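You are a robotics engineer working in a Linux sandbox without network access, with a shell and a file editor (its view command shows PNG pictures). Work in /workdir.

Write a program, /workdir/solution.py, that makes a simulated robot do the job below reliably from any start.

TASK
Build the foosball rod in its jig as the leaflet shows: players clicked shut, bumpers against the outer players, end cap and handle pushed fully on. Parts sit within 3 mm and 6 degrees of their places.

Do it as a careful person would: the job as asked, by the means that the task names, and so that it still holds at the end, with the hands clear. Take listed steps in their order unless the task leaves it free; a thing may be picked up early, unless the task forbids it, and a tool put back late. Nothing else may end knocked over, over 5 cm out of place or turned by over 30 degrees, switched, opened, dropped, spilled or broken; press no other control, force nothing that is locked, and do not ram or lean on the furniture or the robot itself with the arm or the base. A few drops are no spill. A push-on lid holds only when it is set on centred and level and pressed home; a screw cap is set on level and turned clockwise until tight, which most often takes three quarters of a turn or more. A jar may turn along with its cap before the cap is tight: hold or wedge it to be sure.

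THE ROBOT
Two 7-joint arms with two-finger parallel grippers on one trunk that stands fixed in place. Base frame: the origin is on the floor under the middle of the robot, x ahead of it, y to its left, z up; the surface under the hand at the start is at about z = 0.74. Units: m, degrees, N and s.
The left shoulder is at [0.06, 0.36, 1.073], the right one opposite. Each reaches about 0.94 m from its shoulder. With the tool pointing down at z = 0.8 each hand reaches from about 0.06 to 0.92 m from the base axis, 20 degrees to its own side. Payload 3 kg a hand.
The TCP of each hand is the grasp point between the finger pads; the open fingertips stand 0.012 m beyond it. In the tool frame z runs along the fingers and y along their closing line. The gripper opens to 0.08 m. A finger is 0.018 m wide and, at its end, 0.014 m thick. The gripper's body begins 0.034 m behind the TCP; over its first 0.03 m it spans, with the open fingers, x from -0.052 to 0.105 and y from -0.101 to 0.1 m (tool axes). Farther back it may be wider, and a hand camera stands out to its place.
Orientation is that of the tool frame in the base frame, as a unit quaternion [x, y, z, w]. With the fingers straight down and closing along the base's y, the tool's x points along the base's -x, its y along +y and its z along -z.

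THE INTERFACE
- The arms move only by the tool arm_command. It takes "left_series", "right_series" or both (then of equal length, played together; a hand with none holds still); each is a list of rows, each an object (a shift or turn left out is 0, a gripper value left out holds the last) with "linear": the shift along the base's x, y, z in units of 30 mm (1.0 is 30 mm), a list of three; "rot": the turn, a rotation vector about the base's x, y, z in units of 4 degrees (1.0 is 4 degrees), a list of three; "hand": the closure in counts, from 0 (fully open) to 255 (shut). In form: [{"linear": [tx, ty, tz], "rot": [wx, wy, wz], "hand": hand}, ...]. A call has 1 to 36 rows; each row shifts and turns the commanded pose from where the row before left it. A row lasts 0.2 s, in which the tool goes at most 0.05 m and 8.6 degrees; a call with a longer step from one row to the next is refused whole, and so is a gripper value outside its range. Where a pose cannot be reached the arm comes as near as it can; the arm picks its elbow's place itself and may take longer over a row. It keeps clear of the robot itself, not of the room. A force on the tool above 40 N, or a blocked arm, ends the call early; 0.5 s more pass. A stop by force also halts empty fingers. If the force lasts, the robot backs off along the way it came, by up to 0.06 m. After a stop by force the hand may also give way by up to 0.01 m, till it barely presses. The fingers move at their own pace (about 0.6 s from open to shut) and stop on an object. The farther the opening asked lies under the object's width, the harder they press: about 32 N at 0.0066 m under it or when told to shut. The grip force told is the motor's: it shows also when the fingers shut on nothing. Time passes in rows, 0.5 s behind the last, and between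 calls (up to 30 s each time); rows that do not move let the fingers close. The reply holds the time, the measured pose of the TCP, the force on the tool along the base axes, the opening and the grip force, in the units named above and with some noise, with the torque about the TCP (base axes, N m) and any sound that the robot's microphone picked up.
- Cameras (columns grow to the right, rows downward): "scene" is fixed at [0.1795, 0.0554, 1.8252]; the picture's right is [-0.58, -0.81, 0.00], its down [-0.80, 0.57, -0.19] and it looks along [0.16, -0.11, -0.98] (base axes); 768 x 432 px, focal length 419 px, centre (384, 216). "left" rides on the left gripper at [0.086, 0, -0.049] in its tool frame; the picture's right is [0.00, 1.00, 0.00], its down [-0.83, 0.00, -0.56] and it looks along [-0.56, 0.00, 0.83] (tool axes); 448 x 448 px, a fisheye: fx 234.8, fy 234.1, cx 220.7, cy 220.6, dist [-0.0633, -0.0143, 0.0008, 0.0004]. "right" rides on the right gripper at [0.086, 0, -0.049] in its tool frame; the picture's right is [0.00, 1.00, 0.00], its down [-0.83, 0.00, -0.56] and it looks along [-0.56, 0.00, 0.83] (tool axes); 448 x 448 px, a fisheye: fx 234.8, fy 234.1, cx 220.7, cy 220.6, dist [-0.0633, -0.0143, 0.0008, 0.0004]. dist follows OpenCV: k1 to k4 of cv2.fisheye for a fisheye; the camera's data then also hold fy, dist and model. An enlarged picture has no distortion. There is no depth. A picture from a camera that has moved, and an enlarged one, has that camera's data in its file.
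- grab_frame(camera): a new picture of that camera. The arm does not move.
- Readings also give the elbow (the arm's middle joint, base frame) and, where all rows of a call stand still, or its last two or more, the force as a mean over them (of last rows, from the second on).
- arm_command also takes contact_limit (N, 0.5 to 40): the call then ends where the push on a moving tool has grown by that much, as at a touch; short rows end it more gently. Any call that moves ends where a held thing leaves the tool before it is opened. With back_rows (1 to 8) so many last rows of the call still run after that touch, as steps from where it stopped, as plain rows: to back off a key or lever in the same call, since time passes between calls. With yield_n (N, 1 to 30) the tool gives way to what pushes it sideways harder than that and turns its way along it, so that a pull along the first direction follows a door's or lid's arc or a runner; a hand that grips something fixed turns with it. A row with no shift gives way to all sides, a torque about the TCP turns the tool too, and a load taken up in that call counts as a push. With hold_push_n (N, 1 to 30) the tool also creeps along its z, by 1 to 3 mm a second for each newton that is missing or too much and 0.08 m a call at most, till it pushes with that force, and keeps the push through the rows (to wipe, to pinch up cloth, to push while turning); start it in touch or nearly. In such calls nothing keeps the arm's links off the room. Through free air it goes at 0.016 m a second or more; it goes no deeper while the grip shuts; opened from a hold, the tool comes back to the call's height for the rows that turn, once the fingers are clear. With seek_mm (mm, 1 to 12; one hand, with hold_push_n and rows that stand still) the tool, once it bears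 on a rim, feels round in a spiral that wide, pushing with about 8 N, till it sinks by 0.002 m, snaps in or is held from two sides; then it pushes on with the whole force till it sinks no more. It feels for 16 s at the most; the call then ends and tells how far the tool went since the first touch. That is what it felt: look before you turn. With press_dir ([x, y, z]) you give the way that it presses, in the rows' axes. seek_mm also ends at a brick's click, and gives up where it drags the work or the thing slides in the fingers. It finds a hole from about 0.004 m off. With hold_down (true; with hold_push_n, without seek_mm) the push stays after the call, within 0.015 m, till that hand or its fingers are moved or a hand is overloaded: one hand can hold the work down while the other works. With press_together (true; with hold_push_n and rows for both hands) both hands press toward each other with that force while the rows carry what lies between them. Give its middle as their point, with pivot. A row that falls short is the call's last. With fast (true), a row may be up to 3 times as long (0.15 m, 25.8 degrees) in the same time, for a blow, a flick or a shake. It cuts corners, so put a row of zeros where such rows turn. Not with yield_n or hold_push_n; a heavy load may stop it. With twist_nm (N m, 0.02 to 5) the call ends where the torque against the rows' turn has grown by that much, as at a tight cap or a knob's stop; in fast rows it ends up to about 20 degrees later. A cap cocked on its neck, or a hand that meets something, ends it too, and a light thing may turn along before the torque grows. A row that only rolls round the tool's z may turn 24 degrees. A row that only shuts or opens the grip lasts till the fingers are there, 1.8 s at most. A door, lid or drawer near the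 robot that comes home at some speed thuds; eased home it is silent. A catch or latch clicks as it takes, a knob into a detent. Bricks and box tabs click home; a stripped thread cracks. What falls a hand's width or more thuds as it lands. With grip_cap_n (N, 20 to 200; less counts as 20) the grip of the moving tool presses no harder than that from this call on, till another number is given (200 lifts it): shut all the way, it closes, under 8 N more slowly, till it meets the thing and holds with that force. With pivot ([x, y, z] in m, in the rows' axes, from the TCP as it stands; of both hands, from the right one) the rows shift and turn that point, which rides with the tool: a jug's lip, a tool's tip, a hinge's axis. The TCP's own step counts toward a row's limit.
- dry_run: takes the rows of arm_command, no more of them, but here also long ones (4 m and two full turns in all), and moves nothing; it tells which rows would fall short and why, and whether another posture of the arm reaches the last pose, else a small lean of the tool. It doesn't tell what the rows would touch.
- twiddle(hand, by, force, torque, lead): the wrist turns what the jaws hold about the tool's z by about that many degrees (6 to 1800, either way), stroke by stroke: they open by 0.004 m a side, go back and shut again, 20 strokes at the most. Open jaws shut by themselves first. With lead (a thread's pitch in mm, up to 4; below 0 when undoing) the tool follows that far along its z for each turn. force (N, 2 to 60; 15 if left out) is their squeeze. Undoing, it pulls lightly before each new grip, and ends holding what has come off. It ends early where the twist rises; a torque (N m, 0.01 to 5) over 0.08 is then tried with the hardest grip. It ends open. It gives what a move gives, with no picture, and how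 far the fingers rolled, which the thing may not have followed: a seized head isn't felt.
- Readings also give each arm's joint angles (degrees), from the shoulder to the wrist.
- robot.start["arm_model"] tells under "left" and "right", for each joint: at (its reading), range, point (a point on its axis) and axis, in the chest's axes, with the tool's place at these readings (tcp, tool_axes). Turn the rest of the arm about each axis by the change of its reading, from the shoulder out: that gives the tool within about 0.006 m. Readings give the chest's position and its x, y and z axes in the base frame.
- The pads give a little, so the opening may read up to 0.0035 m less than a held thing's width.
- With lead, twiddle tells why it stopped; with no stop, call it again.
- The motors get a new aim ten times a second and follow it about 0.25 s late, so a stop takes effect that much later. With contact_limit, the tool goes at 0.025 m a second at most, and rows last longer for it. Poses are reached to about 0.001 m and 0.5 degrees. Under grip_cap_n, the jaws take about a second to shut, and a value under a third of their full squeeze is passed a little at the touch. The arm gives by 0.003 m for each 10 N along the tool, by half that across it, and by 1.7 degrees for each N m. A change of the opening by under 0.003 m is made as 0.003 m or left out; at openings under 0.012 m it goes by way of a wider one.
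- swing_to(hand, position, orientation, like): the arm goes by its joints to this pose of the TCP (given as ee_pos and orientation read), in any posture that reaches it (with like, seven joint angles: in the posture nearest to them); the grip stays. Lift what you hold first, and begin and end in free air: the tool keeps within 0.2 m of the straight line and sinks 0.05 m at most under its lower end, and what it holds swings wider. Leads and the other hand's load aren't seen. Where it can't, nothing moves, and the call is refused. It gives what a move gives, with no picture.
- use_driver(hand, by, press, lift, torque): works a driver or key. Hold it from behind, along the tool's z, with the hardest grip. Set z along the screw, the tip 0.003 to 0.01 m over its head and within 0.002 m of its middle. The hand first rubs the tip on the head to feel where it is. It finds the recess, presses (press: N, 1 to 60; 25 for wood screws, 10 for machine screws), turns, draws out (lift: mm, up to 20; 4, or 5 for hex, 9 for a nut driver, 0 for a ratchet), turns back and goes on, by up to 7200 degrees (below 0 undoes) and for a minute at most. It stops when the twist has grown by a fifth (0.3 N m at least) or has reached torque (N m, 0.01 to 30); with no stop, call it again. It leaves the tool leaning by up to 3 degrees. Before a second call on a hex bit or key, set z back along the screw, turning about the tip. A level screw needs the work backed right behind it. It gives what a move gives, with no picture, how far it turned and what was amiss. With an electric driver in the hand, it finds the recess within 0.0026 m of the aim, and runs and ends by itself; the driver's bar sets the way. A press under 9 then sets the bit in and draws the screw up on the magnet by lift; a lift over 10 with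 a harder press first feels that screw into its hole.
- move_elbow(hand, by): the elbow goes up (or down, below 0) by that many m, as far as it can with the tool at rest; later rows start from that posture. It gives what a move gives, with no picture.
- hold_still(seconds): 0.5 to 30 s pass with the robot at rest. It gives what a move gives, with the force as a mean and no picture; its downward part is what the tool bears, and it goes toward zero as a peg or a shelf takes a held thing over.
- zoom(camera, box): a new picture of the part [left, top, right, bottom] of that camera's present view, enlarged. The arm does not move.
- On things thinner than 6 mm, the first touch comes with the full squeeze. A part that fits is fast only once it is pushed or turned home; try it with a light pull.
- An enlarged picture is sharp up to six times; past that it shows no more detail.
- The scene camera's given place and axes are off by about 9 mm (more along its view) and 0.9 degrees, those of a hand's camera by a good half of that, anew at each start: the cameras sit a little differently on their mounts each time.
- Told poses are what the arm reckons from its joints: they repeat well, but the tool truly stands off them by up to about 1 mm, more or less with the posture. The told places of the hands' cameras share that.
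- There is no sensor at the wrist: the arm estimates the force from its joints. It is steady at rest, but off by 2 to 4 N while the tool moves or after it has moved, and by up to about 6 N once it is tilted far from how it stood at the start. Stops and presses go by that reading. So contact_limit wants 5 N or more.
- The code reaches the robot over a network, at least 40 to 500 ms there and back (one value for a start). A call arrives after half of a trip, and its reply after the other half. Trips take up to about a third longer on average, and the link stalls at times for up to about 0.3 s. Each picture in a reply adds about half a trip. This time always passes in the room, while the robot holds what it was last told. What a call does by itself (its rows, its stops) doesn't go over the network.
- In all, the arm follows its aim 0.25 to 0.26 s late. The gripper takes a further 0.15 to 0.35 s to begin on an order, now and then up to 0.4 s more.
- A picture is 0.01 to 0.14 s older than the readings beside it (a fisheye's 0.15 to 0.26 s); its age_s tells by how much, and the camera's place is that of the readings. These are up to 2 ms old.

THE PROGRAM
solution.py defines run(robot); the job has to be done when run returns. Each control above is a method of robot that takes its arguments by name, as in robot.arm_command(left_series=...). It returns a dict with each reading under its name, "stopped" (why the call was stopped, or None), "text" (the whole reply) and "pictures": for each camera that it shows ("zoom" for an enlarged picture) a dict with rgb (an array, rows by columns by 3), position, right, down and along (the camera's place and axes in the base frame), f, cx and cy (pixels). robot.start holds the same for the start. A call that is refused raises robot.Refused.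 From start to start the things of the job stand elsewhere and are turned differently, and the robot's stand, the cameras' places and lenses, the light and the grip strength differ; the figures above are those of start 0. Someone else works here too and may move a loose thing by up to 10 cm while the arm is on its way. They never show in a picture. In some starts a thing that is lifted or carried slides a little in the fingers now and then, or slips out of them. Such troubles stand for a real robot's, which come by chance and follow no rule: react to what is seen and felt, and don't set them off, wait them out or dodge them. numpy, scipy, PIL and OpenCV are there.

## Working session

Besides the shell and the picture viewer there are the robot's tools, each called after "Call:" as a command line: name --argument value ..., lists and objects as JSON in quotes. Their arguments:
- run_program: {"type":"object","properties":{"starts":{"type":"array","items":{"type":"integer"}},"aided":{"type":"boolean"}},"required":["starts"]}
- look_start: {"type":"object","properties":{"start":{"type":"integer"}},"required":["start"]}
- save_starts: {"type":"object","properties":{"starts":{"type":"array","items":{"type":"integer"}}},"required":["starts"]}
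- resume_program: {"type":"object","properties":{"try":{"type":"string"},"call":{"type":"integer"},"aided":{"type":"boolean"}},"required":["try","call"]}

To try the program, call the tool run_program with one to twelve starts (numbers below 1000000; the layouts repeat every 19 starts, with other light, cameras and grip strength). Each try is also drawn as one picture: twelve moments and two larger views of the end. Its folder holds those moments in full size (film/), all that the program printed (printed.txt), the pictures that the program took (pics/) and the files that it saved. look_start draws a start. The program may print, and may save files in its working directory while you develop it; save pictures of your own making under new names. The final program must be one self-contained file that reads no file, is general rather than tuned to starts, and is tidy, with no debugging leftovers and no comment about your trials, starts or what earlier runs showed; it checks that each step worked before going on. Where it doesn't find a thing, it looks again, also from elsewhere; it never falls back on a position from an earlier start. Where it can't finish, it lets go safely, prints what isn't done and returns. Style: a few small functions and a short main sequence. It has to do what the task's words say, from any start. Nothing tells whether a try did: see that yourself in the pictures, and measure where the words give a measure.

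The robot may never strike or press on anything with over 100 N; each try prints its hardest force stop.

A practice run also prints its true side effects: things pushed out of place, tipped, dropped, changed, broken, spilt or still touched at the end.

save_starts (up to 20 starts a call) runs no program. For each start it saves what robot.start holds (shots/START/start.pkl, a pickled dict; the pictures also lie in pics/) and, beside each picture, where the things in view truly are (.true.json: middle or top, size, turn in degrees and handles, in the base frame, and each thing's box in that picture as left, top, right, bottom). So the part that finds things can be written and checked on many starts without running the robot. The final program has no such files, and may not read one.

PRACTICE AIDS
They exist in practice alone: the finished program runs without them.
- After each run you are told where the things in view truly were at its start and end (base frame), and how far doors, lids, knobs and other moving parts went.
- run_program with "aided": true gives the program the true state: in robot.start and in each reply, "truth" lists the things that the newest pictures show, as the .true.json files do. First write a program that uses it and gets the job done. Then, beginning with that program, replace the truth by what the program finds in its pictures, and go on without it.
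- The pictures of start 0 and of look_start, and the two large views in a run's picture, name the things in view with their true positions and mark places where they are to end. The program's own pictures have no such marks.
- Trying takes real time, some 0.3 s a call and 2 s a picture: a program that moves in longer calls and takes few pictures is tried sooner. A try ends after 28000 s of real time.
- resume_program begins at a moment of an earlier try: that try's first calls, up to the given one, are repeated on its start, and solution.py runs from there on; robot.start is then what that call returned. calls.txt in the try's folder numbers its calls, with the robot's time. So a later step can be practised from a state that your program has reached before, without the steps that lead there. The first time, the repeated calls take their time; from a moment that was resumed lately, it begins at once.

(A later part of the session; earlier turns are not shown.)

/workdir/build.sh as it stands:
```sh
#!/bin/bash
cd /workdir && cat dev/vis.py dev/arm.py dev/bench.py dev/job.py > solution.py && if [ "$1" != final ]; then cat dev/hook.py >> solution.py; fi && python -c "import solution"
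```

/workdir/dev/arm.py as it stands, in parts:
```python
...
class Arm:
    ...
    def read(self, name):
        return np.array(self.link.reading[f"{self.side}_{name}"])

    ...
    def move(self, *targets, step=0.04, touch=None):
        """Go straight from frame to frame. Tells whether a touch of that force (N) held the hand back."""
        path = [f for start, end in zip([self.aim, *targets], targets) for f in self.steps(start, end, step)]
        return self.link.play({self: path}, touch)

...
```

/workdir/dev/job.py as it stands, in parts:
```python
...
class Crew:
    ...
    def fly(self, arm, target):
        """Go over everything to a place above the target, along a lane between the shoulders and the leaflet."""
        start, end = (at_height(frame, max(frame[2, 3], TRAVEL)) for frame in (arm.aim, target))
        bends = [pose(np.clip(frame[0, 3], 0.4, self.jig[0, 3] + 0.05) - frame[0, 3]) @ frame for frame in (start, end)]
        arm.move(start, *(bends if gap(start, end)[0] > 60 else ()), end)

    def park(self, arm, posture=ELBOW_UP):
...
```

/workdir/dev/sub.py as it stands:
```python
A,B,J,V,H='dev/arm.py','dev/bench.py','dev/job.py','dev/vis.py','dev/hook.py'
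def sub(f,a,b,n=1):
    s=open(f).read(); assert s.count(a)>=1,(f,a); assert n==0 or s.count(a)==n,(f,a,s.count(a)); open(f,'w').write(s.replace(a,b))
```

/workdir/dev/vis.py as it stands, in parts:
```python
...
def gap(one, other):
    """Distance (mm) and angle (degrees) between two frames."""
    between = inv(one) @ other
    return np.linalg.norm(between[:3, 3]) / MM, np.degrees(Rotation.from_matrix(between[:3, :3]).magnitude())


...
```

```bash
cd /workdir && cp -r dev/old69 /tmp/old69_copy 2>/dev/null; mkdir -p dev/old72 && cp dev/{vis,arm,bench,job}.py dev/old72/ && python - <<'EOF'
exec(open('dev/sub.py').read())
sub(J, '''        arm.move(start, *(bends if gap(start, end)[0] > 60 else ()), end)
''', '''        arm.move(start, *(bends if gap(start, end)[0] > 60 else ()), end, step=0.018 if arm.load else 0.04)
''')
EOF
./build.sh && python -c "import solution"; sed -n 1,400p dev/vis.py
```

```text
"""Builds the foosball rod in its jig with both arms.

The hand cameras find each thing by fitting a model of its shape to the colour borders in their pictures. A map of the
table tells where the hands have room. Each step is checked by sight, touch or sound, and done again after a mishap.
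Frames are 4 x 4 matrices in metres; shapes, slacks and margins are given in millimetres, and angles in degrees.
"""
from collections import namedtuple
from contextlib import suppress
from functools import cached_property, lru_cache
from itertools import chain, cycle, islice, product

import cv2
import numpy as np
from scipy.spatial import ConvexHull
from scipy.spatial.transform import Rotation

MM = 0.001
TABLE = 0.74
inv = np.linalg.inv


# Geometry


def pose(x=0.0, y=0.0, z=0.0, yaw=0.0, pitch=0.0, roll=0.0):
    """A 4 x 4 frame from a place in metres and turns in degrees."""
    frame = np.eye(4)
    frame[:3, :3] = Rotation.from_euler("ZYX", [yaw, pitch, roll], degrees=True).as_matrix()
    frame[:3, 3] = x, y, z
    return frame


def nudge(vector):
    """The frame of a small shift and rotation vector."""
    frame = np.eye(4)
    frame[:3, :3] = Rotation.from_rotvec(vector[3:]).as_matrix()
    frame[:3, 3] = vector[:3]
    return frame


def apply(frame, points):
    """Points that are given in a frame, in the frame's parent."""
    return np.asarray(points, float) @ frame[:3, :3].T + frame[:3, 3]


def numbers(frame):
    """Place and yaw, pitch and roll of a frame."""
    return np.concatenate([frame[:3, 3], Rotation.from_matrix(frame[:3, :3]).as_euler("ZYX", degrees=True)])


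def lifted(frame, by):
    return pose(z=by) @ frame


def at_height(frame, height):
    return lifted(frame, height - frame[2, 3])


def gap(one, other):
    """Distance (mm) and angle (degrees) between two frames."""
    between = inv(one) @ other
    return np.linalg.norm(between[:3, 3]) / MM, np.degrees(Rotation.from_matrix(between[:3, :3]).magnitude())


def levelled(frame):
    """The frame with the same place and heading that lies level."""
    return pose(*frame[:3, 3], np.degrees(np.arctan2(frame[1, 0], frame[0, 0])))


def grid(low, high, step):
    """Places (x, y) all over a rectangle."""
    return np.mgrid[low[0]:high[0]:step, low[1]:high[1]:step].reshape(2, -1).T


# Models of the things

def slab(outline, low, high):
    """Corners of a prism whose outline is given as (x, half width) pairs, in mm."""
    return np.array([(x, s * w, z) for x, w in outline for s in (-1, 1) for z in (low, high)], float)


def turned(profile, order=(0, 1, 2)):
    """Points of a body of revolution given as (place along the axis, radius) pairs, in mm."""
    angles = np.linspace(0, 2 * np.pi, 20, endpoint=False)
    return np.array([(x, r * np.cos(a), r * np.sin(a)) for x, r in profile for a in angles])[:, order]


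class Shape:
    """A thing made of coloured convex solids. Those of a plain colour show by their edges alone."""

    def __init__(self, name, *solids, step=1.5, plain=()):
        self.name, self.step, self.plain = name, step * MM, plain
        self.kind, self.tilt = self, np.eye(4)
        self.colours = np.array([colour for colour, _ in solids] + [""])
        self.solids = [points * MM for _, points in solids]
        self.low, self.high = np.vstack(self.solids).min(axis=0), np.vstack(self.solids).max(axis=0)
        self.planes, edges = [], []
        for index, points in enumerate(self.solids):
            hull = ConvexHull(points)
            self.planes.append(np.unique(hull.equations.round(7), axis=0))
            for face, corners in enumerate(hull.simplices):
                for k, other in enumerate(hull.neighbors[face]):
                    if other > face:
                        a, b = hull.points[np.delete(corners, k)]
                        edges.append([index, *a, *b, *hull.equations[face], *hull.equations[other]])
        self.edges = np.array(edges)

    def tipped(self, tilt):
        """The shape of the same thing when it does not lie as it should."""
        shape = Shape(self.name, *zip(self.colours, (apply(tilt, solid) / MM for solid in self.solids)))
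        shape.kind, shape.tilt = self, tilt
        return shape

    def cast(self, origins, rays):
        """Which solid each ray meets first (-1 for none), and after how many ray lengths."""
        which, depth = np.full(len(rays), -1), np.full(len(rays), np.inf)
        for index, planes in enumerate(self.planes):
            slope = rays @ planes[:, :3].T + 1e-12
            reach = -(origins @ planes[:, :3].T + planes[:, 3]) / slope
            enter = np.where(slope < 0, reach, 0).max(axis=1)
            hit = (enter < np.where(slope > 0, reach, np.inf).min(axis=1)) & (enter < depth)
            which[hit], depth[hit] = index, enter[hit]
        return which, depth

    def top(self, places):
        """The colours and the points of the upper surface over places (x, y); the colour is empty beside the shape."""
        which, depth = self.cast(np.insert(places, 2, 1, axis=1), np.tile([0, 0, -1], (len(places), 1)))
        return self.colours[which], np.insert(places, 2, 1 - depth, axis=1)

    @cached_property
    def skin(self):
        """Points all over the upper surface, and their colours."""
        colours, points = self.top(grid(self.low[:2] + 0.3 * MM, self.high[:2], 1.5 * MM))
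        return points[colours != ""], colours[colours != ""]

    def outline(self, eye):
        """Points on the colour borders seen from the eye, their outward directions and both colours."""
        facing = [self.edges[:, k:k + 4] @ np.append(eye, 1) > 0 for k in (7, 11)]
        edges = self.edges[facing[0] != facing[1]]
        counts = np.ceil(np.linalg.norm(edges[:, 4:7] - edges[:, 1:4], axis=1) / self.step).astype(int)
        edges = np.repeat(edges, counts, axis=0)
        along = edges[:, 4:7] - edges[:, 1:4]
        points = edges[:, 1:4] + along * np.concatenate([(np.arange(n) + 0.5) / n for n in counts])[:, None]
        out = np.cross(along, points - eye)
        out *= (np.sign((out * (edges[:, 7:10] + edges[:, 11:14])).sum(axis=1)) / np.linalg.norm(out, axis=1))[:, None]
        inner, _ = self.cast(eye, points - 0.2 * MM * out - eye)
        outer, depth = self.cast(eye, points + 0.6 * MM * out - eye)
        inside, outside = self.colours[edges[:, 0].astype(int)], self.colours[outer]
        keep = (self.colours[inner] == inside) & (inside != outside) & (depth > 0.98)
        return points[keep], out[keep], inside[keep], outside[keep]


def player(name, *extras):
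    """A player half, with its origin under the groove's middle and its head towards +x."""
    return Shape(name, ("black", slab([(-64, 11), (-51, 11)], 0, 11)), ("green", slab([(-51, 7), (-29, 9)], 0, 11)),
                 ("white", slab([(-29, 11), (-12, 13)], 0, 11)), ("green", slab([(22, 5), (25, 5)], 0, 11)), *extras)


def head(*profile):
    """A player half's head, from (height, radius) pairs."""
    return "green", turned(profile, (1, 2, 0)) + [31, 0, 0]


def channel(name, length, width):
    """A parts rest: a floor between two rails."""
    rail = slab([(-length / 2, 2), (length / 2, 2)], 0, 7.5)
    return Shape(name, ("wood", slab([(-length / 2, width / 2), (length / 2, width / 2)], 0, 5)),
                 *[("wood", rail + [0, s * (width / 2 - 2), 0]) for s in (-1, 1)], step=2.5)


PITCH = 130 * MM  # from nest to nest
FLOOR = 30 * MM  # of a nest, above the table
HALF = 11 * MM  # thickness of a player half
TIP = 342 * MM  # from the rod's middle to its ends
BACK = player("player back", ("green", slab([(-12, 15), (-6, 15)], 0, 11)), ("green", slab([(-6, 15), (6, 15)], 0, 5)),
              ("green", slab([(6, 15), (17, 15), (22, 10)], 0, 11)), head((0, 9), (11, 9)))
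FRONT = player("player front", ("green", slab([(-12, 15), (17, 15), (22, 10)], 0, 11)), head((0, 9), (7, 9), (11, 5)),
               *[("stripe", slab([(-10.5, 2.2), (19.5, 2.2)], 11, 11.1) + [0, y, 0]) for y in (-8, 0, 8)])
HALF_PLAYER = player("player half", ("green", slab([(-12, 15), (17, 15), (22, 10)], 0, 11)), head((0, 9), (11, 9)))
BUMPER = Shape("bumper", ("black", turned([(-11, 9.5), (-9, 12), (9, 12), (11, 9.5)])))
CAP = Shape("end cap", ("yellow", turned([(-12, 7), (-9, 10.5), (11, 10.5), (12, 9.5)])))
HANDLE = Shape("handle", ("red", turned([(-47.5, 9.5), (-45, 13), (-39, 15), (10, 15), (33, 14)])),
               ("red", turned([(33, 14), (41, 15), (46, 15), (47.5, 13.5)])))
ROD = Shape("rod", ("steel", turned([(-289.5, 6), (340, 6), (342, 4.8)], (1, 0, 2))),
            ("black", turned([(-339.5, 6.05), (-289.5, 6.05)], (1, 0, 2))),
            ("steel", turned([(-342, 4.8), (-339.5, 6)], (1, 0, 2))),
            *[("steel", turned([(s * 16, 6), (s * 18, 8.5), (s * 21.5, 8.5)], (1, 0, 2))) for s in (-1, 1)],
            step=2, plain=("steel",))
BAND = Shape("black band", ("black", turned([(-25, 6), (25, 6)], (1, 0, 2))))
JIG = Shape("jig", ("wood", slab([(-75.5, 174.5), (51.5, 174.5)], 0, 13.7)),
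            *[(colour, slab(outline, low, high) + [0, y, 0]) for y in (-130, 0, 130) for colour, outline, low, high in (
                ("wood", [(-69.5, 16.4), (-50, 16.4)], 13.7, 35.6), ("wood", [(-50, 14), (27, 14)], 13.7, 29.9),
                ("nest", [(-48, 14), (22, 14)], 29.9, 30), ("wood", [(27, 14.4), (45.5, 14.4)], 13.7, 35.6))],
            step=2.5, plain=("nest",))
ROD_REST = Shape("rod rest", ("wood", slab([(-13, 210), (13, 210)], 0, 6)),
                 *[("wood", slab([(-26, 10), (26, 10)], 0, 24) + [0, y, 0]) for y in (-220, 220)], step=3)
RESTS = channel("short rest", 170, 26), channel("long rest", 200, 29)
FINGER = Shape("finger", ("pad", slab([(-9, 7.25), (9, 7.25)], -12, 12) + [0, 7.25, 0]),
               ("arm", np.array([(x, y, z) for y, z in ((6, 12), (15, 12), (27, 26), (27, 40), (12, 40))
                                 for x in (-9, 9)])))
LEAFLET = Shape("leaflet", *[("paper", slab([(x - 4, 216), (200, 216)], 0, 2 * x + 10)) for x in range(0, 140, 5)])


# Vision

WIDE = 8, 5, 3, 2, 1.2, 0.8  # how far (mm) a fit looks for borders, round by round
USUAL, NARROW = WIDE[1:], WIDE[2:]


def ramp(values, zero, one):
    """A soft threshold."""
    return np.clip((values - zero) / (one - zero), 0, 1)


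def colour_maps(rgb):
    """How much each pixel looks like each colour, judged against the grey of the table."""
    logs = np.log(cv2.GaussianBlur(rgb, (0, 0), 0.7) + 4)
    warm, golden = logs[..., 0] - logs[..., 1], logs[..., 1] - logs[..., 2]
    for _ in range(3):
        tint = np.hypot(warm, golden) + (logs[..., 1] < np.log(60))
        grey = tint <= max(0.22, np.percentile(tint, 1))
        warm, golden = warm - np.median(warm[grey]), golden - np.median(golden[grey])
    bright = np.exp(logs.max(axis=2) - np.median(logs.max(axis=2)[grey]))
    wood = ramp(warm, 0.06, 0.18) * ramp(golden, 0.1, 0.26)
    return {
        "green": ramp(-warm, 0.2, 0.6),
        "wood": wood,
        "nest": wood,
        "stripe": ramp(golden + 0.6 * warm, 0.15, 0.5) * ramp(warm, -0.5, -0.2),
        "yellow": ramp(golden - 1.5 * warm, 0.15, 0.4) * ramp(warm, 0.0, 0.1) * ramp(bright, 0.6, 0.9),
        "red": ramp(warm - golden, -0.05, 0.1) * ramp(warm, 0.2, 0.35),
        "black": ramp(bright, 0.7, 0.45) * ramp(np.hypot(warm, golden), 0.45, 0.25),
    }


def sample(image, spots):
    """The values of an image at a list or a grid of pixel places."""
    table = spots.reshape(len(spots), -1, 2).astype(np.float32)
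    return cv2.remap(image, table, None, cv2.INTER_LINEAR).reshape(spots.shape[:-1] + image.shape[2:])


class View:
    """A picture of a hand camera, with the camera's frame."""

    def __init__(self, picture, mount):
        self.lens = picture
        self.rgb = picture["rgb"].astype(np.float32)
        self.maps = colour_maps(self.rgb)
        self.unexplained = {colour: image.copy() for colour, image in self.maps.items()}
        rows, columns = np.indices(self.rgb.shape[:2])
        self.clear = ((np.hypot(columns - picture["cx"], rows - picture["cy"]) < 215) & (rows < 385)).astype(np.float32)
        axes = np.column_stack([picture["right"], picture["down"], picture["along"]])
        self.frame = nudge([*picture["position"], *Rotation.from_matrix(axes).as_rotvec()]) @ mount

    def project(self, points):
        """Pixels of points given in the camera's frame."""
        lens = self.lens
        off_axis = np.hypot(points[..., 0], points[..., 1]) + 1e-12
        angle = np.minimum(np.arctan2(off_axis, points[..., 2]), 1.5)
        radius = angle * np.polyval([*lens["dist"][::-1], 1], angle ** 2)
        centre = lens["cx"] - 0.5, lens["cy"] - 0.5
        return points[..., :2] * (radius / off_axis)[..., None] * [lens["f"], lens["fy"]] + centre

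    def values(self, image, points):
        """What one of the view's maps holds at points given in the base frame."""
        return sample(image, self.project(apply(inv(self.frame), points)))

    def blank(self, images, shape, frame, margin):
        """Wipe a shape out of some of the view's maps."""
        covered = np.zeros(self.clear.shape, np.uint8)
        for index in range(len(shape.solids)):
            edges = shape.edges[shape.edges[:, 0] == index]
            points = np.linspace(edges[:, 1:4], edges[:, 4:7], 6).reshape(-1, 3)
            pixels = self.project(apply(inv(self.frame) @ frame, points))
            cv2.fillConvexPoly(covered, cv2.convexHull(np.rint(pixels).astype(np.int32)), 1)
        covered = cv2.dilate(covered, np.ones((2 * margin + 1,) * 2, np.uint8))
        for image in images:
            image[covered > 0] = 0

    def hide(self, shape, frame, margin=1):
        """Leave out from now on what a shape covers."""
        self.blank([self.clear], shape, frame, margin)

    def borders(self, shape, placed, reach):
        """Where the colour borders of a shape, placed in the camera's frame, show within reach (m) of their places."""
        points, out, inside, outside = shape.outline(inv(placed)[:3, 3])
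        spots = self.project(apply(placed, points))
        seen = sample(self.clear, spots) > 0.5
        if not seen.any():
            return np.zeros((0, 3)), np.zeros((0, 2)), np.zeros((0, 2)), np.zeros(0)
        points, out, inside, outside, spots = (a[seen] for a in (points, out, inside, outside, spots))
        normals = self.project(apply(placed, points + MM * out)) - spots
        scale = np.linalg.norm(normals, axis=1, keepdims=True)
        normals /= scale
        span = np.maximum(reach / MM * scale, 1.5)
        offsets = np.arange(-np.ceil(span.max()) - 2.5, np.ceil(span.max()) + 3, 0.5)
        lines = spots[:, None] + offsets[:, None] * normals[:, None]
        rgb = sample(self.rgb, lines)
        slope = np.linalg.norm(rgb[:, 5:-3] - rgb[:, 3:-5], axis=2)
        change = np.zeros_like(slope)
        for colour, image in self.maps.items():
            side = (inside == colour).astype(float) - (outside == colour)
            if side.any():
                amount = sample(image, lines)
                change += side[:, None] * (amount[:, :-8] - amount[:, 8:])
        plain = np.isin(inside, shape.plain)
        change[plain] = np.maximum(change[plain], 0.3)
        offsets = offsets[4:-4]
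        score = slope * np.clip(change, 0, 0.6) * np.exp(-0.7 * (offsets / span) ** 2) * (abs(offsets) <= span)
        rows, best = np.arange(len(points)), score.argmax(axis=1).clip(1, len(offsets) - 2)
        before, peak, after = (slope[rows, best + k] for k in (-1, 0, 1))
        shift = np.clip((after - before) / np.maximum(2 * (2 * peak - before - after), 1e-3), -1, 1)
        spots = spots + (offsets[best] + 0.5 * shift)[:, None] * normals
        return points, normals, spots, ramp(score[rows, best], 1.0, 8.0)


def refine(shape, frame, views, slack, mount_slack=(0,) * 6, reaches=USUAL):
    """Fit a shape's frame to the views, by the given slack (mm, degrees) along and about its axes.

    Returns the frame, the share of its borders that the views confirm, and the correction of the camera's mount.
    """
    scale = np.concatenate([slack, mount_slack]) * np.tile([MM] * 3 + [np.radians(1)] * 3, 2)
    state = np.zeros(12)

    def placed(view, state):
        return inv(view.frame @ nudge(state[6:] * scale[6:])) @ frame @ nudge(state[:6] * scale[:6])

    def errors(state):
        return np.concatenate([((view.project(apply(placed(view, state), points)) - spots) * normals).sum(axis=1)
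                               for view, (points, normals, spots, _) in zip(views, found)])

    for reach in reaches:
        found = [view.borders(shape, placed(view, state), reach * MM) for view in views]
        trust = np.concatenate([f[3] for f in found])
        base = errors(state)
        slopes = np.column_stack([(errors(state + 1e-3 * e) - base) / 1e-3 if s else 0 * base
                                  for e, s in zip(np.eye(12), scale)])
        step = np.zeros(12)
        for width in np.geomspace(3 * reach, 0.5 * reach + 0.2, 6):
            weights = trust / (1 + ((base + slopes @ step) / width) ** 2) ** 2 * 0.5
            step = np.linalg.solve(slopes.T * weights @ slopes + np.eye(12), -slopes.T * weights @ base - state)
        state += step
    share = (trust * (abs(errors(state)) < 1.2)).sum() / max(len(trust), 20)
    return frame @ nudge(state[:6] * scale[:6]), share, nudge(state[6:] * scale[6:])


def search(shape, views, table, height, yaws, step=3 * MM):
    """Frames, best first, at which a shape lying flat matches the colours that are not yet explained in the views."""
    xs, ys = np.mgrid[-0.19:0.42:step, -0.645:0.645:step]
    plane = apply(table, np.dstack([xs, ys, np.full_like(xs, height)]))
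    colours = [c for c in views[0].maps if c in shape.colours and c not in ("stripe", "nest")]
    maps, total = 0, 1e-3
    for view in views:
        points = apply(inv(view.frame), plane)
        pixels, distance = view.project(points), np.linalg.norm(points, axis=2)
        weight = sample(view.clear, pixels) * (distance < 0.55) / distance ** 8
        maps, total = maps + weight * np.array([sample(view.unexplained[c], pixels) for c in colours]), total + weight
    maps = (maps / total).astype(np.float32)
    radius = int(np.linalg.norm(np.maximum(-shape.low, shape.high)[:2]) / step) + 4
    places = np.mgrid[-radius:radius + 1, -radius:radius + 1].reshape(2, -1).T * step
    labels = shape.top(places)[0].reshape(2 * radius + 1, -1)
    labels[labels == "nest"] = "wood"
    around = cv2.dilate(np.uint8(labels != ""), np.ones((7, 7), np.uint8)) * (labels == "")
    weights = np.sqrt([(labels == c).sum() for c in colours])
    kernels = [np.float32(((labels == colour) / weight ** 2 - around / around.sum()) * weight / weights.sum())
               for colour, weight in zip(colours, weights)]
    scores = np.zeros((len(yaws), *plane.shape[:2]), np.float32)
    for score, yaw in zip(scores, yaws):
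        turn = cv2.getRotationMatrix2D((radius, radius), float(yaw), 1)
        for image, kernel in zip(maps, kernels):
            score += cv2.filter2D(image, -1, cv2.warpAffine(kernel, turn, kernel.shape), borderType=cv2.BORDER_CONSTANT)
    best, turns, found = scores.max(axis=0), scores.argmax(axis=0), []
    while len(found) < 12 and (best.max() > 0.25 or not found):
        cell = np.unravel_index(best.argmax(), best.shape)
        found.append((best[cell], pose(*plane[cell][:2], TABLE, yaws[turns[cell]])))
        best[np.linalg.norm(plane - plane[cell], axis=2) < 0.45 * max(shape.high - shape.low)] = 0
    return found


def find_leaflet(views, rod_rest):
    """The frame of the lower edge of the leaflet, a bright sheet that leans back behind the rod's rest."""
    def border(inset):
        spots = [(inset, y) for y in np.linspace(-0.2, 0.2, 15)]
        spots += [(up, side * (0.21 - inset)) for up in (0.015, 0.035, 0.055, 0.075) for side in (-1, 1)]
        return [(0.45 * up, y, 0.89 * up + 3 * MM) for up, y in spots]

    places = apply(rod_rest, np.mgrid[0.04:0.22:0.004, -0.25:0.25:0.008, 0:1].reshape(3, -1).T)
    shades = [np.log(cv2.GaussianBlur(view.rgb, (0, 0), 1).sum(axis=2) + 10) for view in views]
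    found = []
    for yaw in np.arange(-27, 28, 1.5):
        inner, outer = (places[:, None] + apply(pose(yaw=yaw), border(inset)) for inset in (5 * MM, -5 * MM))
        scores = sum(np.clip(view.values(shade, inner) - view.values(shade, outer), -0.2, 0.2).mean(axis=1)
                     for view, shade in zip(views, shades))
        found.append((scores.max() / (0.2 * len(views)), pose(*places[scores.argmax()], yaw)))
    return max(found, key=lambda candidate: candidate[0])
```

Call:
run_program --starts '[108,109,110,111,112,113,114,115,116,117,118,119]' --aided true

```text
start 108: the program ran to its end; ended at 739 s after 476 calls; force stops 0; side effects: none; picture: runs/073_start108/film.png
truly, at the start (base frame, m): player back middle [0.512, 0.432, 0.748], turned -146.0 degrees; player back middle [0.479, 0.108, 0.748], turned 12.0 degrees; player back middle [0.495, 0.271, 0.748], turned -145.0 degrees; steel rod middle [0.766, -0.041, 0.768], turned -6.0 degrees; rubber bumper middle [0.622, 0.242, 0.757], turned 91.0 degrees; rubber bumper middle [0.529, -0.338, 0.757], turned 23.0 degrees; end cap middle [0.62, 0.329, 0.756], turned -89.0 degrees; striped player front middle [0.466, -0.358, 0.745], turned 5.0 degrees; striped player front middle [0.494, -0.127, 0.745], turned -175.0 degrees; striped player front middle [0.678, -0.399, 0.745], turned -157.0 degrees; rod handle middle [0.571, -0.431, 0.76], turned 115.0 degrees; rod rest middle [0.767, -0.041, 0.754], turned -96.0 degrees; long parts rest middle [0.558, -0.401, 0.744], turned -67.0 degrees; short parts rest middle [0.621, 0.287, 0.744], turned -89.0 degrees; leaflet middle [0.978, -0.055, 0.873], turned -90.0 degrees
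truly, at the end (base frame, m): player back middle [0.598, 0.079, 0.778], turned -90.0 degrees; player back middle [0.598, -0.18, 0.778], turned -90.0 degrees; player back middle [0.598, -0.05, 0.778], turned -90.0 degrees; steel rod middle [0.61, -0.05, 0.781], turned 0.0 degrees; rubber bumper middle [0.61, 0.105, 0.78], turned 0.0 degrees; rubber bumper middle [0.61, -0.206, 0.78], turned 0.0 degrees; end cap middle [0.61, 0.286, 0.78], turned 0.0 degrees; striped player front middle [0.598, -0.05, 0.787], turned -90.0 degrees; striped player front middle [0.598, 0.079, 0.787], turned -89.0 degrees; striped player front middle [0.598, -0.18, 0.787], turned -90.0 degrees; rod handle middle [0.61, -0.387, 0.781], turned 180.0 degrees; long parts rest middle [0.558, -0.401, 0.744], turned -67.0 degrees; short parts rest middle [0.621, 0.287, 0.744], turned -88.0 degrees
[475] The foosball rod is built.

start 109: the program ran to its end; ended at 868 s after 586 calls; force stops 0; side effects: none; picture: runs/073_start109/film.png
truly, at the start (base frame, m): player back middle [0.558, 0.305, 0.748], turned 13.0 degrees; player back middle [0.739, 0.17, 0.748], turned 101.0 degrees; player back middle [0.411, -0.1, 0.748], turned 32.0 degrees; steel rod middle [0.728, -0.1, 0.768], turned 2.0 degrees; rubber bumper middle [0.514, 0.105, 0.757], turned 72.0 degrees; rubber bumper middle [0.609, -0.412, 0.757], turned -3.0 degrees; end cap middle [0.54, 0.188, 0.756], turned -108.0 degrees; striped player front middle [0.451, -0.434, 0.745], turned 71.0 degrees; striped player front middle [0.726, -0.439, 0.745], turned -24.0 degrees; striped player front middle [0.466, -0.598, 0.745], turned 137.0 degrees; rod handle middle [0.605, -0.514, 0.76], turned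 88.0 degrees; short parts rest middle [0.528, 0.148, 0.744], turned -108.0 degrees; long parts rest middle [0.606, -0.482, 0.744], turned -93.0 degrees; rod rest middle [0.729, -0.1, 0.754], turned -88.0 degrees
truly, at the end (base frame, m): player back middle [0.548, -0.15, 0.778], turned -90.0 degrees; player back middle [0.548, -0.021, 0.778], turned -90.0 degrees; player back middle [0.548, -0.279, 0.778], turned -90.0 degrees; steel rod middle [0.56, -0.15, 0.781], turned 0.0 degrees; rubber bumper middle [0.56, 0.006, 0.78], turned 0.0 degrees; rubber bumper middle [0.561, -0.306, 0.78], turned 0.0 degrees; end cap middle [0.56, 0.186, 0.78], turned 0.0 degrees; striped player front middle [0.548, -0.021, 0.787], turned -90.0 degrees; striped player front middle [0.548, -0.149, 0.787], turned -90.0 degrees; striped player front middle [0.548, -0.28, 0.787], turned -90.0 degrees; rod handle middle [0.561, -0.487, 0.781], turned 180.0 degrees; long parts rest middle [0.607, -0.482, 0.744], turned -93.0 degrees; short parts rest middle [0.531, 0.147, 0.744], turned -108.0 degrees
[55] player back: the part has left the fingers
[585] The foosball rod is built.

start 110: the program ran to its end; ended at 813 s after 531 calls; force stops 0; side effects: none; picture: runs/073_start110/film.png
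truly, at the start (base frame, m): player back middle [0.318, -0.138, 0.748], turned 153.0 degrees; player back middle [0.342, 0.073, 0.748], turned 45.0 degrees; player back middle [0.603, 0.208, 0.748], turned -50.0 degrees; steel rod middle [0.577, -0.085, 0.768], turned 1.0 degrees; rubber bumper middle [0.435, 0.096, 0.757], turned 87.0 degrees; rubber bumper middle [0.483, -0.435, 0.757], turned 3.0 degrees; end cap middle [0.44, 0.183, 0.756], turned -93.0 degrees; striped player front middle [0.317, -0.262, 0.745], turned -144.0 degrees; striped player front middle [0.452, -0.682, 0.745], turned -35.0 degrees; striped player front middle [0.603, -0.52, 0.745], turned 85.0 degrees; rod handle middle [0.49, -0.537, 0.76], turned 95.0 degrees; long parts rest middle [0.488, -0.505, 0.744], turned -87.0 degrees; short parts rest middle [0.438, 0.141, 0.744], turned -93.0 degrees; rod rest middle [0.578, -0.085, 0.754], turned -89.0 degrees
truly, at the end (base frame, m): player back middle [0.448, -0.2, 0.778], turned -90.0 degrees; player back middle [0.448, -0.329, 0.778], turned -90.0 degrees; player back middle [0.448, -0.071, 0.778], turned -90.0 degrees; steel rod middle [0.46, -0.201, 0.781], turned 0.0 degrees; rubber bumper middle [0.46, -0.045, 0.78], turned 0.0 degrees; rubber bumper middle [0.46, -0.356, 0.78], turned 179.0 degrees; end cap middle [0.46, 0.135, 0.78], turned 179.0 degrees; striped player front middle [0.448, -0.071, 0.787], turned -90.0 degrees; striped player front middle [0.448, -0.329, 0.787], turned -91.0 degrees; striped player front middle [0.448, -0.2, 0.787], turned -91.0 degrees; rod handle middle [0.46, -0.539, 0.781], turned 0.0 degrees; long parts rest middle [0.49, -0.504, 0.744], turned -87.0 degrees; lid middle [0.92,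 0.34, 0.893], turned -80.0 degrees; penetrating oil can middle [0.92, 0.34, 0.821], turned -80.0 degrees; pencil middle [0.9, -0.68, 0.744], turned -62.0 degrees; short parts rest middle [0.439, 0.141, 0.744], turned -94.0 degrees
[530] The foosball rod is built.

start 111: the program ran to its end; ended at 284 s after 160 calls; force stops 0; side effects: none; picture: runs/073_start111/film.png
truly, at the start (base frame, m): player back middle [0.423, 0.072, 0.748], turned 109.0 degrees; player back middle [0.717, 0.162, 0.748], turned 115.0 degrees; player back middle [0.488, 0.321, 0.748], turned -77.0 degrees; steel rod middle [0.703, -0.185, 0.768], turned -2.0 degrees; rubber bumper middle [0.539, 0.088, 0.757], turned 101.0 degrees; rubber bumper middle [0.597, -0.414, 0.757], turned -1.0 degrees; end cap middle [0.523, 0.173, 0.756], turned -79.0 degrees; striped player front middle [0.412, -0.224, 0.745], turned 50.0 degrees; striped player front middle [0.479, -0.407, 0.745], turned -84.0 degrees; striped player front middle [0.462, -0.561, 0.745], turned -1.0 degrees; rod handle middle [0.596, -0.517, 0.76], turned 90.0 degrees; short parts rest middle [0.531, 0.132, 0.744], turned -79.0 degrees; long parts rest middle [0.596, -0.484, 0.744], turned -91.0 degrees; rod rest middle [0.704, -0.185, 0.754], turned -92.0 degrees
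truly, at the end (base frame, m): player back middle [0.423, 0.072, 0.748], turned 109.0 degrees; player back middle [0.717, 0.162, 0.748], turned 115.0 degrees; player back middle [0.488, 0.321, 0.748], turned -77.0 degrees; steel rod middle [0.703, -0.185, 0.768], turned -2.0 degrees; rubber bumper middle [0.539, 0.088, 0.757], turned 101.0 degrees; rubber bumper middle [0.597, -0.414, 0.757], turned -1.0 degrees; end cap middle [0.523, 0.173, 0.756], turned -79.0 degrees; striped player front middle [0.412, -0.224, 0.745], turned 50.0 degrees; striped player front middle [0.479, -0.407, 0.745], turned -84.0 degrees; striped player front middle [0.462, -0.561, 0.745], turned -1.0 degrees; rod handle middle [0.596, -0.517, 0.76], turned 90.0 degrees; long parts rest middle [0.596, -0.484, 0.744], turned -91.0 degrees
[9] finding the jig: the jig was not seen
[22] finding the jig: the jig was not seen
[35] finding the jig: the jig was not seen
[48] finding the jig: the jig was not seen
[61] finding the jig: the jig was not seen
[74] finding the jig: the jig was not seen
[87] finding the jig: the jig was not seen
[100] finding the jig: the jig was not seen
[113] finding the jig: the jig was not seen
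[126] finding the jig: the jig was not seen
[139] finding the jig: the jig was not seen
[152] finding the jig: the jig was not seen
[159] Not done: finding the jig, finding the jig, finding the parts, player back, player back, player back, making r

start 112: the program ran to its end; ended at 856 s after 529 calls; force stops 0; side effects: none; picture: runs/073_start112/film.png
truly, at the start (base frame, m): player back middle [0.436, -0.016, 0.748], turned 45.0 degrees; player back middle [0.442, 0.297, 0.748], turned 60.0 degrees; player back middle [0.506, 0.119, 0.748], turned -116.0 degrees; steel rod middle [0.68, -0.188, 0.768], turned 0.0 degrees; rubber bumper middle [0.624, 0.132, 0.757], turned 96.0 degrees; rubber bumper middle [0.605, -0.409, 0.757], turned 5.0 degrees; end cap middle [0.615, 0.218, 0.756], turned -84.0 degrees; striped player front middle [0.427, -0.294, 0.745], turned 81.0 degrees; striped player front middle [0.45, -0.396, 0.745], turned -47.0 degrees; striped player front middle [0.516, -0.538, 0.745], turned -29.0 degrees; rod handle middle [0.615, -0.511, 0.76], turned 97.0 degrees; short parts rest middle [0.62, 0.177, 0.744], turned -84.0 degrees; long parts rest middle [0.612, -0.479, 0.744], turned -85.0 degrees; rod rest middle [0.681, -0.188, 0.754], turned -90.0 degrees
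truly, at the end (base frame, m): player back middle [0.548, -0.279, 0.778], turned -90.0 degrees; player back middle [0.548, -0.021, 0.778], turned -90.0 degrees; player back middle [0.548, -0.15, 0.778], turned -90.0 degrees; steel rod middle [0.56, -0.15, 0.781], turned 0.0 degrees; rubber bumper middle [0.56, 0.006, 0.78], turned -180.0 degrees; rubber bumper middle [0.56, -0.306, 0.78], turned 0.0 degrees; end cap middle [0.56, 0.186, 0.78], turned 180.0 degrees; striped player front middle [0.548, -0.021, 0.787], turned -89.0 degrees; striped player front middle [0.548, -0.15, 0.787], turned -91.0 degrees; striped player front middle [0.548, -0.28, 0.787], turned -89.0 degrees; rod handle middle [0.56, -0.487, 0.781], turned 0.0 degrees; long parts rest middle [0.611, -0.479, 0.744], turned -85.0 degrees; short parts rest middle [0.619, 0.177, 0.744], turned -84.0 degrees
[528] The foosball rod is built.

start 113: the program ran to its end; ended at 984 s after 552 calls; force stops 0; side effects: none; picture: runs/073_start113/film.png
truly, at the start (base frame, m): player back middle [0.442, 0.089, 0.748], turned 52.0 degrees; player back middle [0.59, 0.313, 0.748], turned -47.0 degrees; player back middle [0.783, 0.215, 0.748], turned 153.0 degrees; steel rod middle [0.747, -0.087, 0.768], turned -5.0 degrees; rubber bumper middle [0.564, 0.09, 0.757], turned 65.0 degrees; rubber bumper middle [0.589, -0.394, 0.757], turned 12.0 degrees; end cap middle [0.601, 0.168, 0.756], turned -115.0 degrees; striped player front middle [0.496, -0.323, 0.745], turned 174.0 degrees; striped player front middle [0.494, -0.54, 0.745], turned 139.0 degrees; striped player front middle [0.486, -0.169, 0.745], turned -11.0 degrees; rod handle middle [0.611, -0.494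, 0.76], turned 103.0 degrees; long parts rest middle [0.605, -0.463, 0.744], turned -78.0 degrees; short parts rest middle [0.583, 0.13, 0.744], turned -115.0 degrees; rod rest middle [0.747, -0.087, 0.754], turned -95.0 degrees
truly, at the end (base frame, m): player back middle [0.598, -0.28, 0.778], turned -90.0 degrees; player back middle [0.598, -0.15, 0.778], turned -90.0 degrees; player back middle [0.598, -0.021, 0.778], turned -90.0 degrees; steel rod middle [0.61, -0.15, 0.781], turned 0.0 degrees; rubber bumper middle [0.61, 0.005, 0.78], turned -180.0 degrees; rubber bumper middle [0.61, -0.306, 0.78], turned 0.0 degrees; end cap middle [0.609, 0.186, 0.78], turned -180.0 degrees; striped player front middle [0.598, -0.15, 0.787], turned -90.0 degrees; striped player front middle [0.598, -0.28, 0.787], turned -89.0 degrees; striped player front middle [0.598, -0.021, 0.787], turned -90.0 degrees; rod handle middle [0.611, -0.487, 0.781], turned 0.0 degrees; long parts rest middle [0.604, -0.463, 0.744], turned -78.0 degrees; short parts rest middle [0.583, 0.13, 0.744], turned -115.0 degrees
[551] The foosball rod is built.

start 114: the program ran to its end; ended at 886 s after 555 calls; force stops 0; side effects: none; picture: runs/073_start114/film.png
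truly, at the start (base frame, m): player back middle [0.372, 0.227, 0.748], turned -76.0 degrees; player back middle [0.554, 0.283, 0.748], turned 89.0 degrees; player back middle [0.402, 0.117, 0.748], turned 98.0 degrees; steel rod middle [0.625, -0.127, 0.768], turned 3.0 degrees; rubber bumper middle [0.523, 0.117, 0.757], turned 95.0 degrees; rubber bumper middle [0.526, -0.379, 0.757], turned 9.0 degrees; end cap middle [0.516, 0.203, 0.756], turned -85.0 degrees; striped player front middle [0.438, -0.432, 0.745], turned -66.0 degrees; striped player front middle [0.384, -0.354, 0.745], turned -79.0 degrees; striped player front middle [0.447, -0.56, 0.745], turned -161.0 degrees; rod handle middle [0.543, -0.48, 0.76], turned 100.0 degrees; short parts rest middle [0.52, 0.161, 0.744], turned -85.0 degrees; long parts rest middle [0.538, -0.448, 0.744], turned -81.0 degrees; rod rest middle [0.625, -0.127, 0.754], turned -87.0 degrees; leaflet middle [0.803, -0.09, 0.873], turned -97.0 degrees
truly, at the end (base frame, m): player back middle [0.498, -0.15, 0.778], turned -90.0 degrees; player back middle [0.498, -0.021, 0.778], turned -90.0 degrees; player back middle [0.498, -0.28, 0.778], turned -90.0 degrees; steel rod middle [0.51, -0.149, 0.781], turned 0.0 degrees; rubber bumper middle [0.51, 0.005, 0.78], turned -180.0 degrees; rubber bumper middle [0.51, -0.306, 0.78], turned 0.0 degrees; end cap middle [0.51, 0.187, 0.78], turned 180.0 degrees; striped player front middle [0.498, -0.15, 0.787], turned -90.0 degrees; striped player front middle [0.498, -0.021, 0.787], turned -90.0 degrees; striped player front middle [0.498, -0.28, 0.787], turned -90.0 degrees; rod handle middle [0.51, -0.486, 0.781], turned 0.0 degrees; long parts rest middle [0.537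, -0.448, 0.744], turned -81.0 degrees; short parts rest middle [0.52, 0.161, 0.744], turned -86.0 degrees; penetrating oil can middle [0.97, 0.39, 0.821], turned -80.0 degrees; pencil middle [0.95, -0.63, 0.744], turned -62.0 degrees
[311] player front: the player front is no longer under the hand
[554] The foosball rod is built.

start 115: the program ran to its end; ended at 919 s after 532 calls; force stops 0; side effects: none; picture: runs/073_start115/film.png
truly, at the start (base frame, m): player back middle [0.378, 0.046, 0.748], turned 143.0 degrees; player back middle [0.386, 0.305, 0.748], turned 97.0 degrees; player back middle [0.41, 0.471, 0.748], turned 155.0 degrees; steel rod middle [0.629, 0.095, 0.768], turned -4.0 degrees; rubber bumper middle [0.538, 0.308, 0.757], turned 113.0 degrees; rubber bumper middle [0.539, -0.303, 0.757], turned -3.0 degrees; end cap middle [0.504, 0.388, 0.756], turned -67.0 degrees; striped player front middle [0.39, -0.416, 0.745], turned 56.0 degrees; striped player front middle [0.4, -0.274, 0.745], turned -20.0 degrees; striped player front middle [0.353, -0.123, 0.745], turned -150.0 degrees; rod handle middle [0.533, -0.405, 0.76], turned 88.0 degrees; leaflet middle [0.793, -0.062, 0.873], turned -88.0 degrees; short parts rest middle [0.521, 0.349, 0.744], turned -67.0 degrees; rod rest middle [0.63, 0.095, 0.754], turned -94.0 degrees; long parts rest middle [0.535, -0.373, 0.744], turned -93.0 degrees
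truly, at the end (base frame, m): player back middle [0.498, -0.13, 0.778], turned -90.0 degrees; player back middle [0.498, 0.0, 0.778], turned -90.0 degrees; player back middle [0.499, 0.129, 0.778], turned -90.0 degrees; steel rod middle [0.51, 0.001, 0.781], turned 0.0 degrees; rubber bumper middle [0.511, 0.156, 0.78], turned 0.0 degrees; rubber bumper middle [0.51, -0.156, 0.78], turned 180.0 degrees; end cap middle [0.511, 0.337, 0.78], turned 0.0 degrees; striped player front middle [0.498, -0.129, 0.787], turned -91.0 degrees; striped player front middle [0.498, 0.0, 0.787], turned -90.0 degrees; striped player front middle [0.499, 0.13, 0.787], turned -91.0 degrees; rod handle middle [0.509, -0.336, 0.781], turned 0.0 degrees; long parts rest middle [0.534, -0.373, 0.744], turned -93.0 degrees; short parts rest middle [0.522, 0.35, 0.744], turned -67.0 degrees; lid middle [0.97, 0.54, 0.893], turned -80.0 degrees; penetrating oil can middle [0.97, 0.54, 0.821], turned -80.0 degrees; pencil middle [0.95, -0.48, 0.744], turned -62.0 degrees
[531] The foosball rod is built.

start 116: the program ran to its end; ended at 757 s after 510 calls; force stops 0; side effects: none; picture: runs/073_start116/film.png
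truly, at the start (base frame, m): player back middle [0.334, -0.019, 0.748], turned 43.0 degrees; player back middle [0.352, 0.1, 0.748], turned -82.0 degrees; player back middle [0.366, 0.19, 0.748], turned 30.0 degrees; steel rod middle [0.624, -0.26, 0.768], turned 3.0 degrees; rubber bumper middle [0.518, 0.07, 0.757], turned 95.0 degrees; rubber bumper middle [0.467, -0.442, 0.757], turned 10.0 degrees; end cap middle [0.511, 0.157, 0.756], turned -85.0 degrees; striped player front middle [0.339, -0.433, 0.745], turned 121.0 degrees; striped player front middle [0.364, -0.519, 0.745], turned -92.0 degrees; striped player front middle [0.458, -0.688, 0.745], turned -5.0 degrees; rod handle middle [0.486, -0.543, 0.76], turned 101.0 degrees; long parts rest middle [0.48, -0.511, 0.744], turned -80.0 degrees; lid middle [0.92, 0.34, 0.893], turned -80.0 degrees; short parts rest middle [0.515, 0.115, 0.744], turned -85.0 degrees; rod rest middle [0.625, -0.26, 0.754], turned -87.0 degrees; penetrating oil can middle [0.92, 0.34, 0.821], turned -80.0 degrees
truly, at the end (base frame, m): player back middle [0.448, -0.329, 0.778], turned -90.0 degrees; player back middle [0.448, -0.2, 0.778], turned -90.0 degrees; player back middle [0.449, -0.071, 0.778], turned -90.0 degrees; steel rod middle [0.46, -0.199, 0.781], turned 0.0 degrees; rubber bumper middle [0.46, -0.044, 0.78], turned -180.0 degrees; rubber bumper middle [0.46, -0.356, 0.78], turned 0.0 degrees; end cap middle [0.461, 0.136, 0.78], turned 179.0 degrees; striped player front middle [0.448, -0.2, 0.787], turned -90.0 degrees; striped player front middle [0.449, -0.071, 0.787], turned -90.0 degrees; striped player front middle [0.448, -0.33, 0.787], turned -89.0 degrees; rod handle middle [0.46, -0.537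, 0.781], turned 180.0 degrees; long parts rest middle [0.479, -0.511, 0.744], turned -80.0 degrees; lid middle [0.92, 0.34, 0.893], turned -80.0 degrees; penetrating oil can middle [0.92, 0.34, 0.821], turned -80.0 degrees; short parts rest middle [0.516, 0.115, 0.744], turned -85.0 degrees; pencil middle [0.9, -0.68, 0.744], turned -62.0 degrees
[509] The foosball rod is built.

start 117: the program ran to its end; ended at 1018 s after 664 calls; force stops 0; side effects: none; picture: runs/073_start117/film.png
truly, at the start (base frame, m): player back middle [0.331, -0.052, 0.748], turned -60.0 degrees; player back middle [0.32, 0.244, 0.748], turned -57.0 degrees; player back middle [0.428, 0.462, 0.748], turned -173.0 degrees; steel rod middle [0.596, -0.125, 0.768], turned 8.0 degrees; rubber bumper middle [0.497, 0.182, 0.757], turned 94.0 degrees; rubber bumper middle [0.498, -0.32, 0.757], turned 2.0 degrees; end cap middle [0.492, 0.269, 0.756], turned -86.0 degrees; striped player front middle [0.309, -0.197, 0.745], turned 11.0 degrees; striped player front middle [0.358, -0.554, 0.745], turned 135.0 degrees; striped player front middle [0.345, -0.326, 0.745], turned -134.0 degrees; rod handle middle [0.503, -0.422, 0.76], turned 93.0 degrees; short parts rest middle [0.495, 0.227, 0.744], turned -86.0 degrees; long parts rest middle [0.502, -0.39, 0.744], turned -88.0 degrees; rod rest middle [0.597, -0.125, 0.754], turned -82.0 degrees; leaflet middle [0.801, -0.07, 0.873], turned -87.0 degrees
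truly, at the end (base frame, m): player back middle [0.448, -0.18, 0.778], turned -90.0 degrees; player back middle [0.448, -0.05, 0.778], turned -90.0 degrees; player back middle [0.449, 0.079, 0.778], turned -90.0 degrees; steel rod middle [0.46, -0.05, 0.781], turned 0.0 degrees; rubber bumper middle [0.461, 0.106, 0.78], turned 0.0 degrees; rubber bumper middle [0.459, -0.206, 0.78], turned -180.0 degrees; end cap middle [0.461, 0.286, 0.78], turned 0.0 degrees; striped player front middle [0.449, 0.079, 0.787], turned -89.0 degrees; striped player front middle [0.448, -0.18, 0.787], turned -90.0 degrees; striped player front middle [0.448, -0.05, 0.787], turned -90.0 degrees; rod handle middle [0.459, -0.387, 0.781], turned 0.0 degrees; lid middle [0.92, 0.49, 0.893], turned -80.0 degrees; long parts rest middle [0.501, -0.39, 0.744], turned -88.0 degrees; penetrating oil can middle [0.92, 0.49, 0.821], turned -80.0 degrees; pencil middle [0.9, -0.53, 0.744], turned -62.0 degrees; short parts rest middle [0.496, 0.227, 0.744], turned -86.0 degrees
[98] player back: the part has left the fingers
[226] making room for the rod: the part has left the fingers
[317] player front: the player front does not lie as expected
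[539] handle: the part has left the fingers
[570] handle: the part has left the fingers
[663] The foosball rod is built.

start 118: the program ran to its end; ended at 888 s after 536 calls; force stops 0; side effects: none; picture: runs/073_start118/film.png
truly, at the start (base frame, m): player back middle [0.37, -0.124, 0.748], turned 34.0 degrees; player back middle [0.429, 0.223, 0.748], turned -74.0 degrees; player back middle [0.359, 0.062, 0.748], turned 152.0 degrees; steel rod middle [0.622, 0.019, 0.768], turned 2.0 degrees; rubber bumper middle [0.534, 0.211, 0.757], turned 83.0 degrees; rubber bumper middle [0.554, -0.298, 0.757], turned 3.0 degrees; end cap middle [0.544, 0.298, 0.756], turned -97.0 degrees; striped player front middle [0.408, -0.325, 0.745], turned 128.0 degrees; striped player front middle [0.395, -0.551, 0.745], turned 48.0 degrees; striped player front middle [0.496, -0.394, 0.745], turned -175.0 degrees; rod handle middle [0.56, -0.4, 0.76], turned 95.0 degrees; rod rest middle [0.623, 0.019, 0.754], turned -88.0 degrees; short parts rest middle [0.539, 0.256, 0.744], turned -97.0 degrees; long parts rest middle [0.559, -0.368, 0.744], turned -87.0 degrees; leaflet middle [0.827, -0.129, 0.873], turned -76.0 degrees
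truly, at the end (base frame, m): player back middle [0.498, -0.179, 0.778], turned -90.0 degrees; player back middle [0.498, 0.079, 0.778], turned -90.0 degrees; player back middle [0.498, -0.05, 0.778], turned -90.0 degrees; steel rod middle [0.51, -0.05, 0.781], turned 0.0 degrees; rubber bumper middle [0.51, 0.106, 0.78], turned -180.0 degrees; rubber bumper middle [0.51, -0.205, 0.78], turned 0.0 degrees; end cap middle [0.511, 0.286, 0.78], turned 180.0 degrees; striped player front middle [0.498, 0.079, 0.787], turned -90.0 degrees; striped player front middle [0.498, -0.179, 0.787], turned -90.0 degrees; striped player front middle [0.498, -0.05, 0.787], turned -89.0 degrees; rod handle middle [0.509, -0.388, 0.781], turned 0.0 degrees; long parts rest middle [0.558, -0.368, 0.744], turned -87.0 degrees; short parts rest middle [0.539, 0.256, 0.744], turned -97.0 degrees; lid middle [0.97, 0.49, 0.893], turned -80.0 degrees; penetrating oil can middle [0.97, 0.49, 0.821], turned -80.0 degrees; pencil middle [0.95, -0.53, 0.744], turned -62.0 degrees
[535] The foosball rod is built.

start 119: the program ran to its end; ended at 835 s after 561 calls; force stops 0; side effects: none; picture: runs/073_start119/film.png
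truly, at the start (base frame, m): player back middle [0.487, 0.002, 0.748], turned -19.0 degrees; player back middle [0.473, 0.224, 0.748], turned 2.0 degrees; player back middle [0.531, 0.384, 0.748], turned 14.0 degrees; steel rod middle [0.717, -0.071, 0.768], turned 0.0 degrees; rubber bumper middle [0.646, 0.153, 0.757], turned 90.0 degrees; rubber bumper middle [0.608, -0.334, 0.757], turned -17.0 degrees; end cap middle [0.645, 0.239, 0.756], turned -90.0 degrees; striped player front middle [0.463, -0.16, 0.745], turned -139.0 degrees; striped player front middle [0.475, -0.56, 0.745], turned 150.0 degrees; striped player front middle [0.492, -0.409, 0.745], turned -178.0 degrees; rod handle middle [0.58, -0.433, 0.76], turned 75.0 degrees; short parts rest middle [0.645, 0.198, 0.744], turned -90.0 degrees; long parts rest middle [0.589, -0.401, 0.744], turned -107.0 degrees; rod rest middle [0.718, -0.071, 0.754], turned -90.0 degrees
truly, at the end (base frame, m): player back middle [0.598, 0.029, 0.778], turned -90.0 degrees; player back middle [0.598, -0.23, 0.778], turned -90.0 degrees; player back middle [0.598, -0.1, 0.778], turned -90.0 degrees; steel rod middle [0.61, -0.099, 0.781], turned 0.0 degrees; rubber bumper middle [0.61, 0.055, 0.78], turned 0.0 degrees; rubber bumper middle [0.61, -0.256, 0.78], turned 1.0 degrees; end cap middle [0.611, 0.236, 0.78], turned 180.0 degrees; striped player front middle [0.598, 0.029, 0.787], turned -90.0 degrees; striped player front middle [0.598, -0.23, 0.787], turned -89.0 degrees; striped player front middle [0.598, -0.1, 0.787], turned -91.0 degrees; rod handle middle [0.609, -0.437, 0.781], turned 0.0 degrees; long parts rest middle [0.588, -0.401, 0.744], turned -106.0 degrees; short parts rest middle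 [0.646, 0.198, 0.744], turned -89.0 degrees
[299] player front: the player front is no longer under the hand
[320] player front: the player front does not lie as expected
[560] The foosball rod is built.
```

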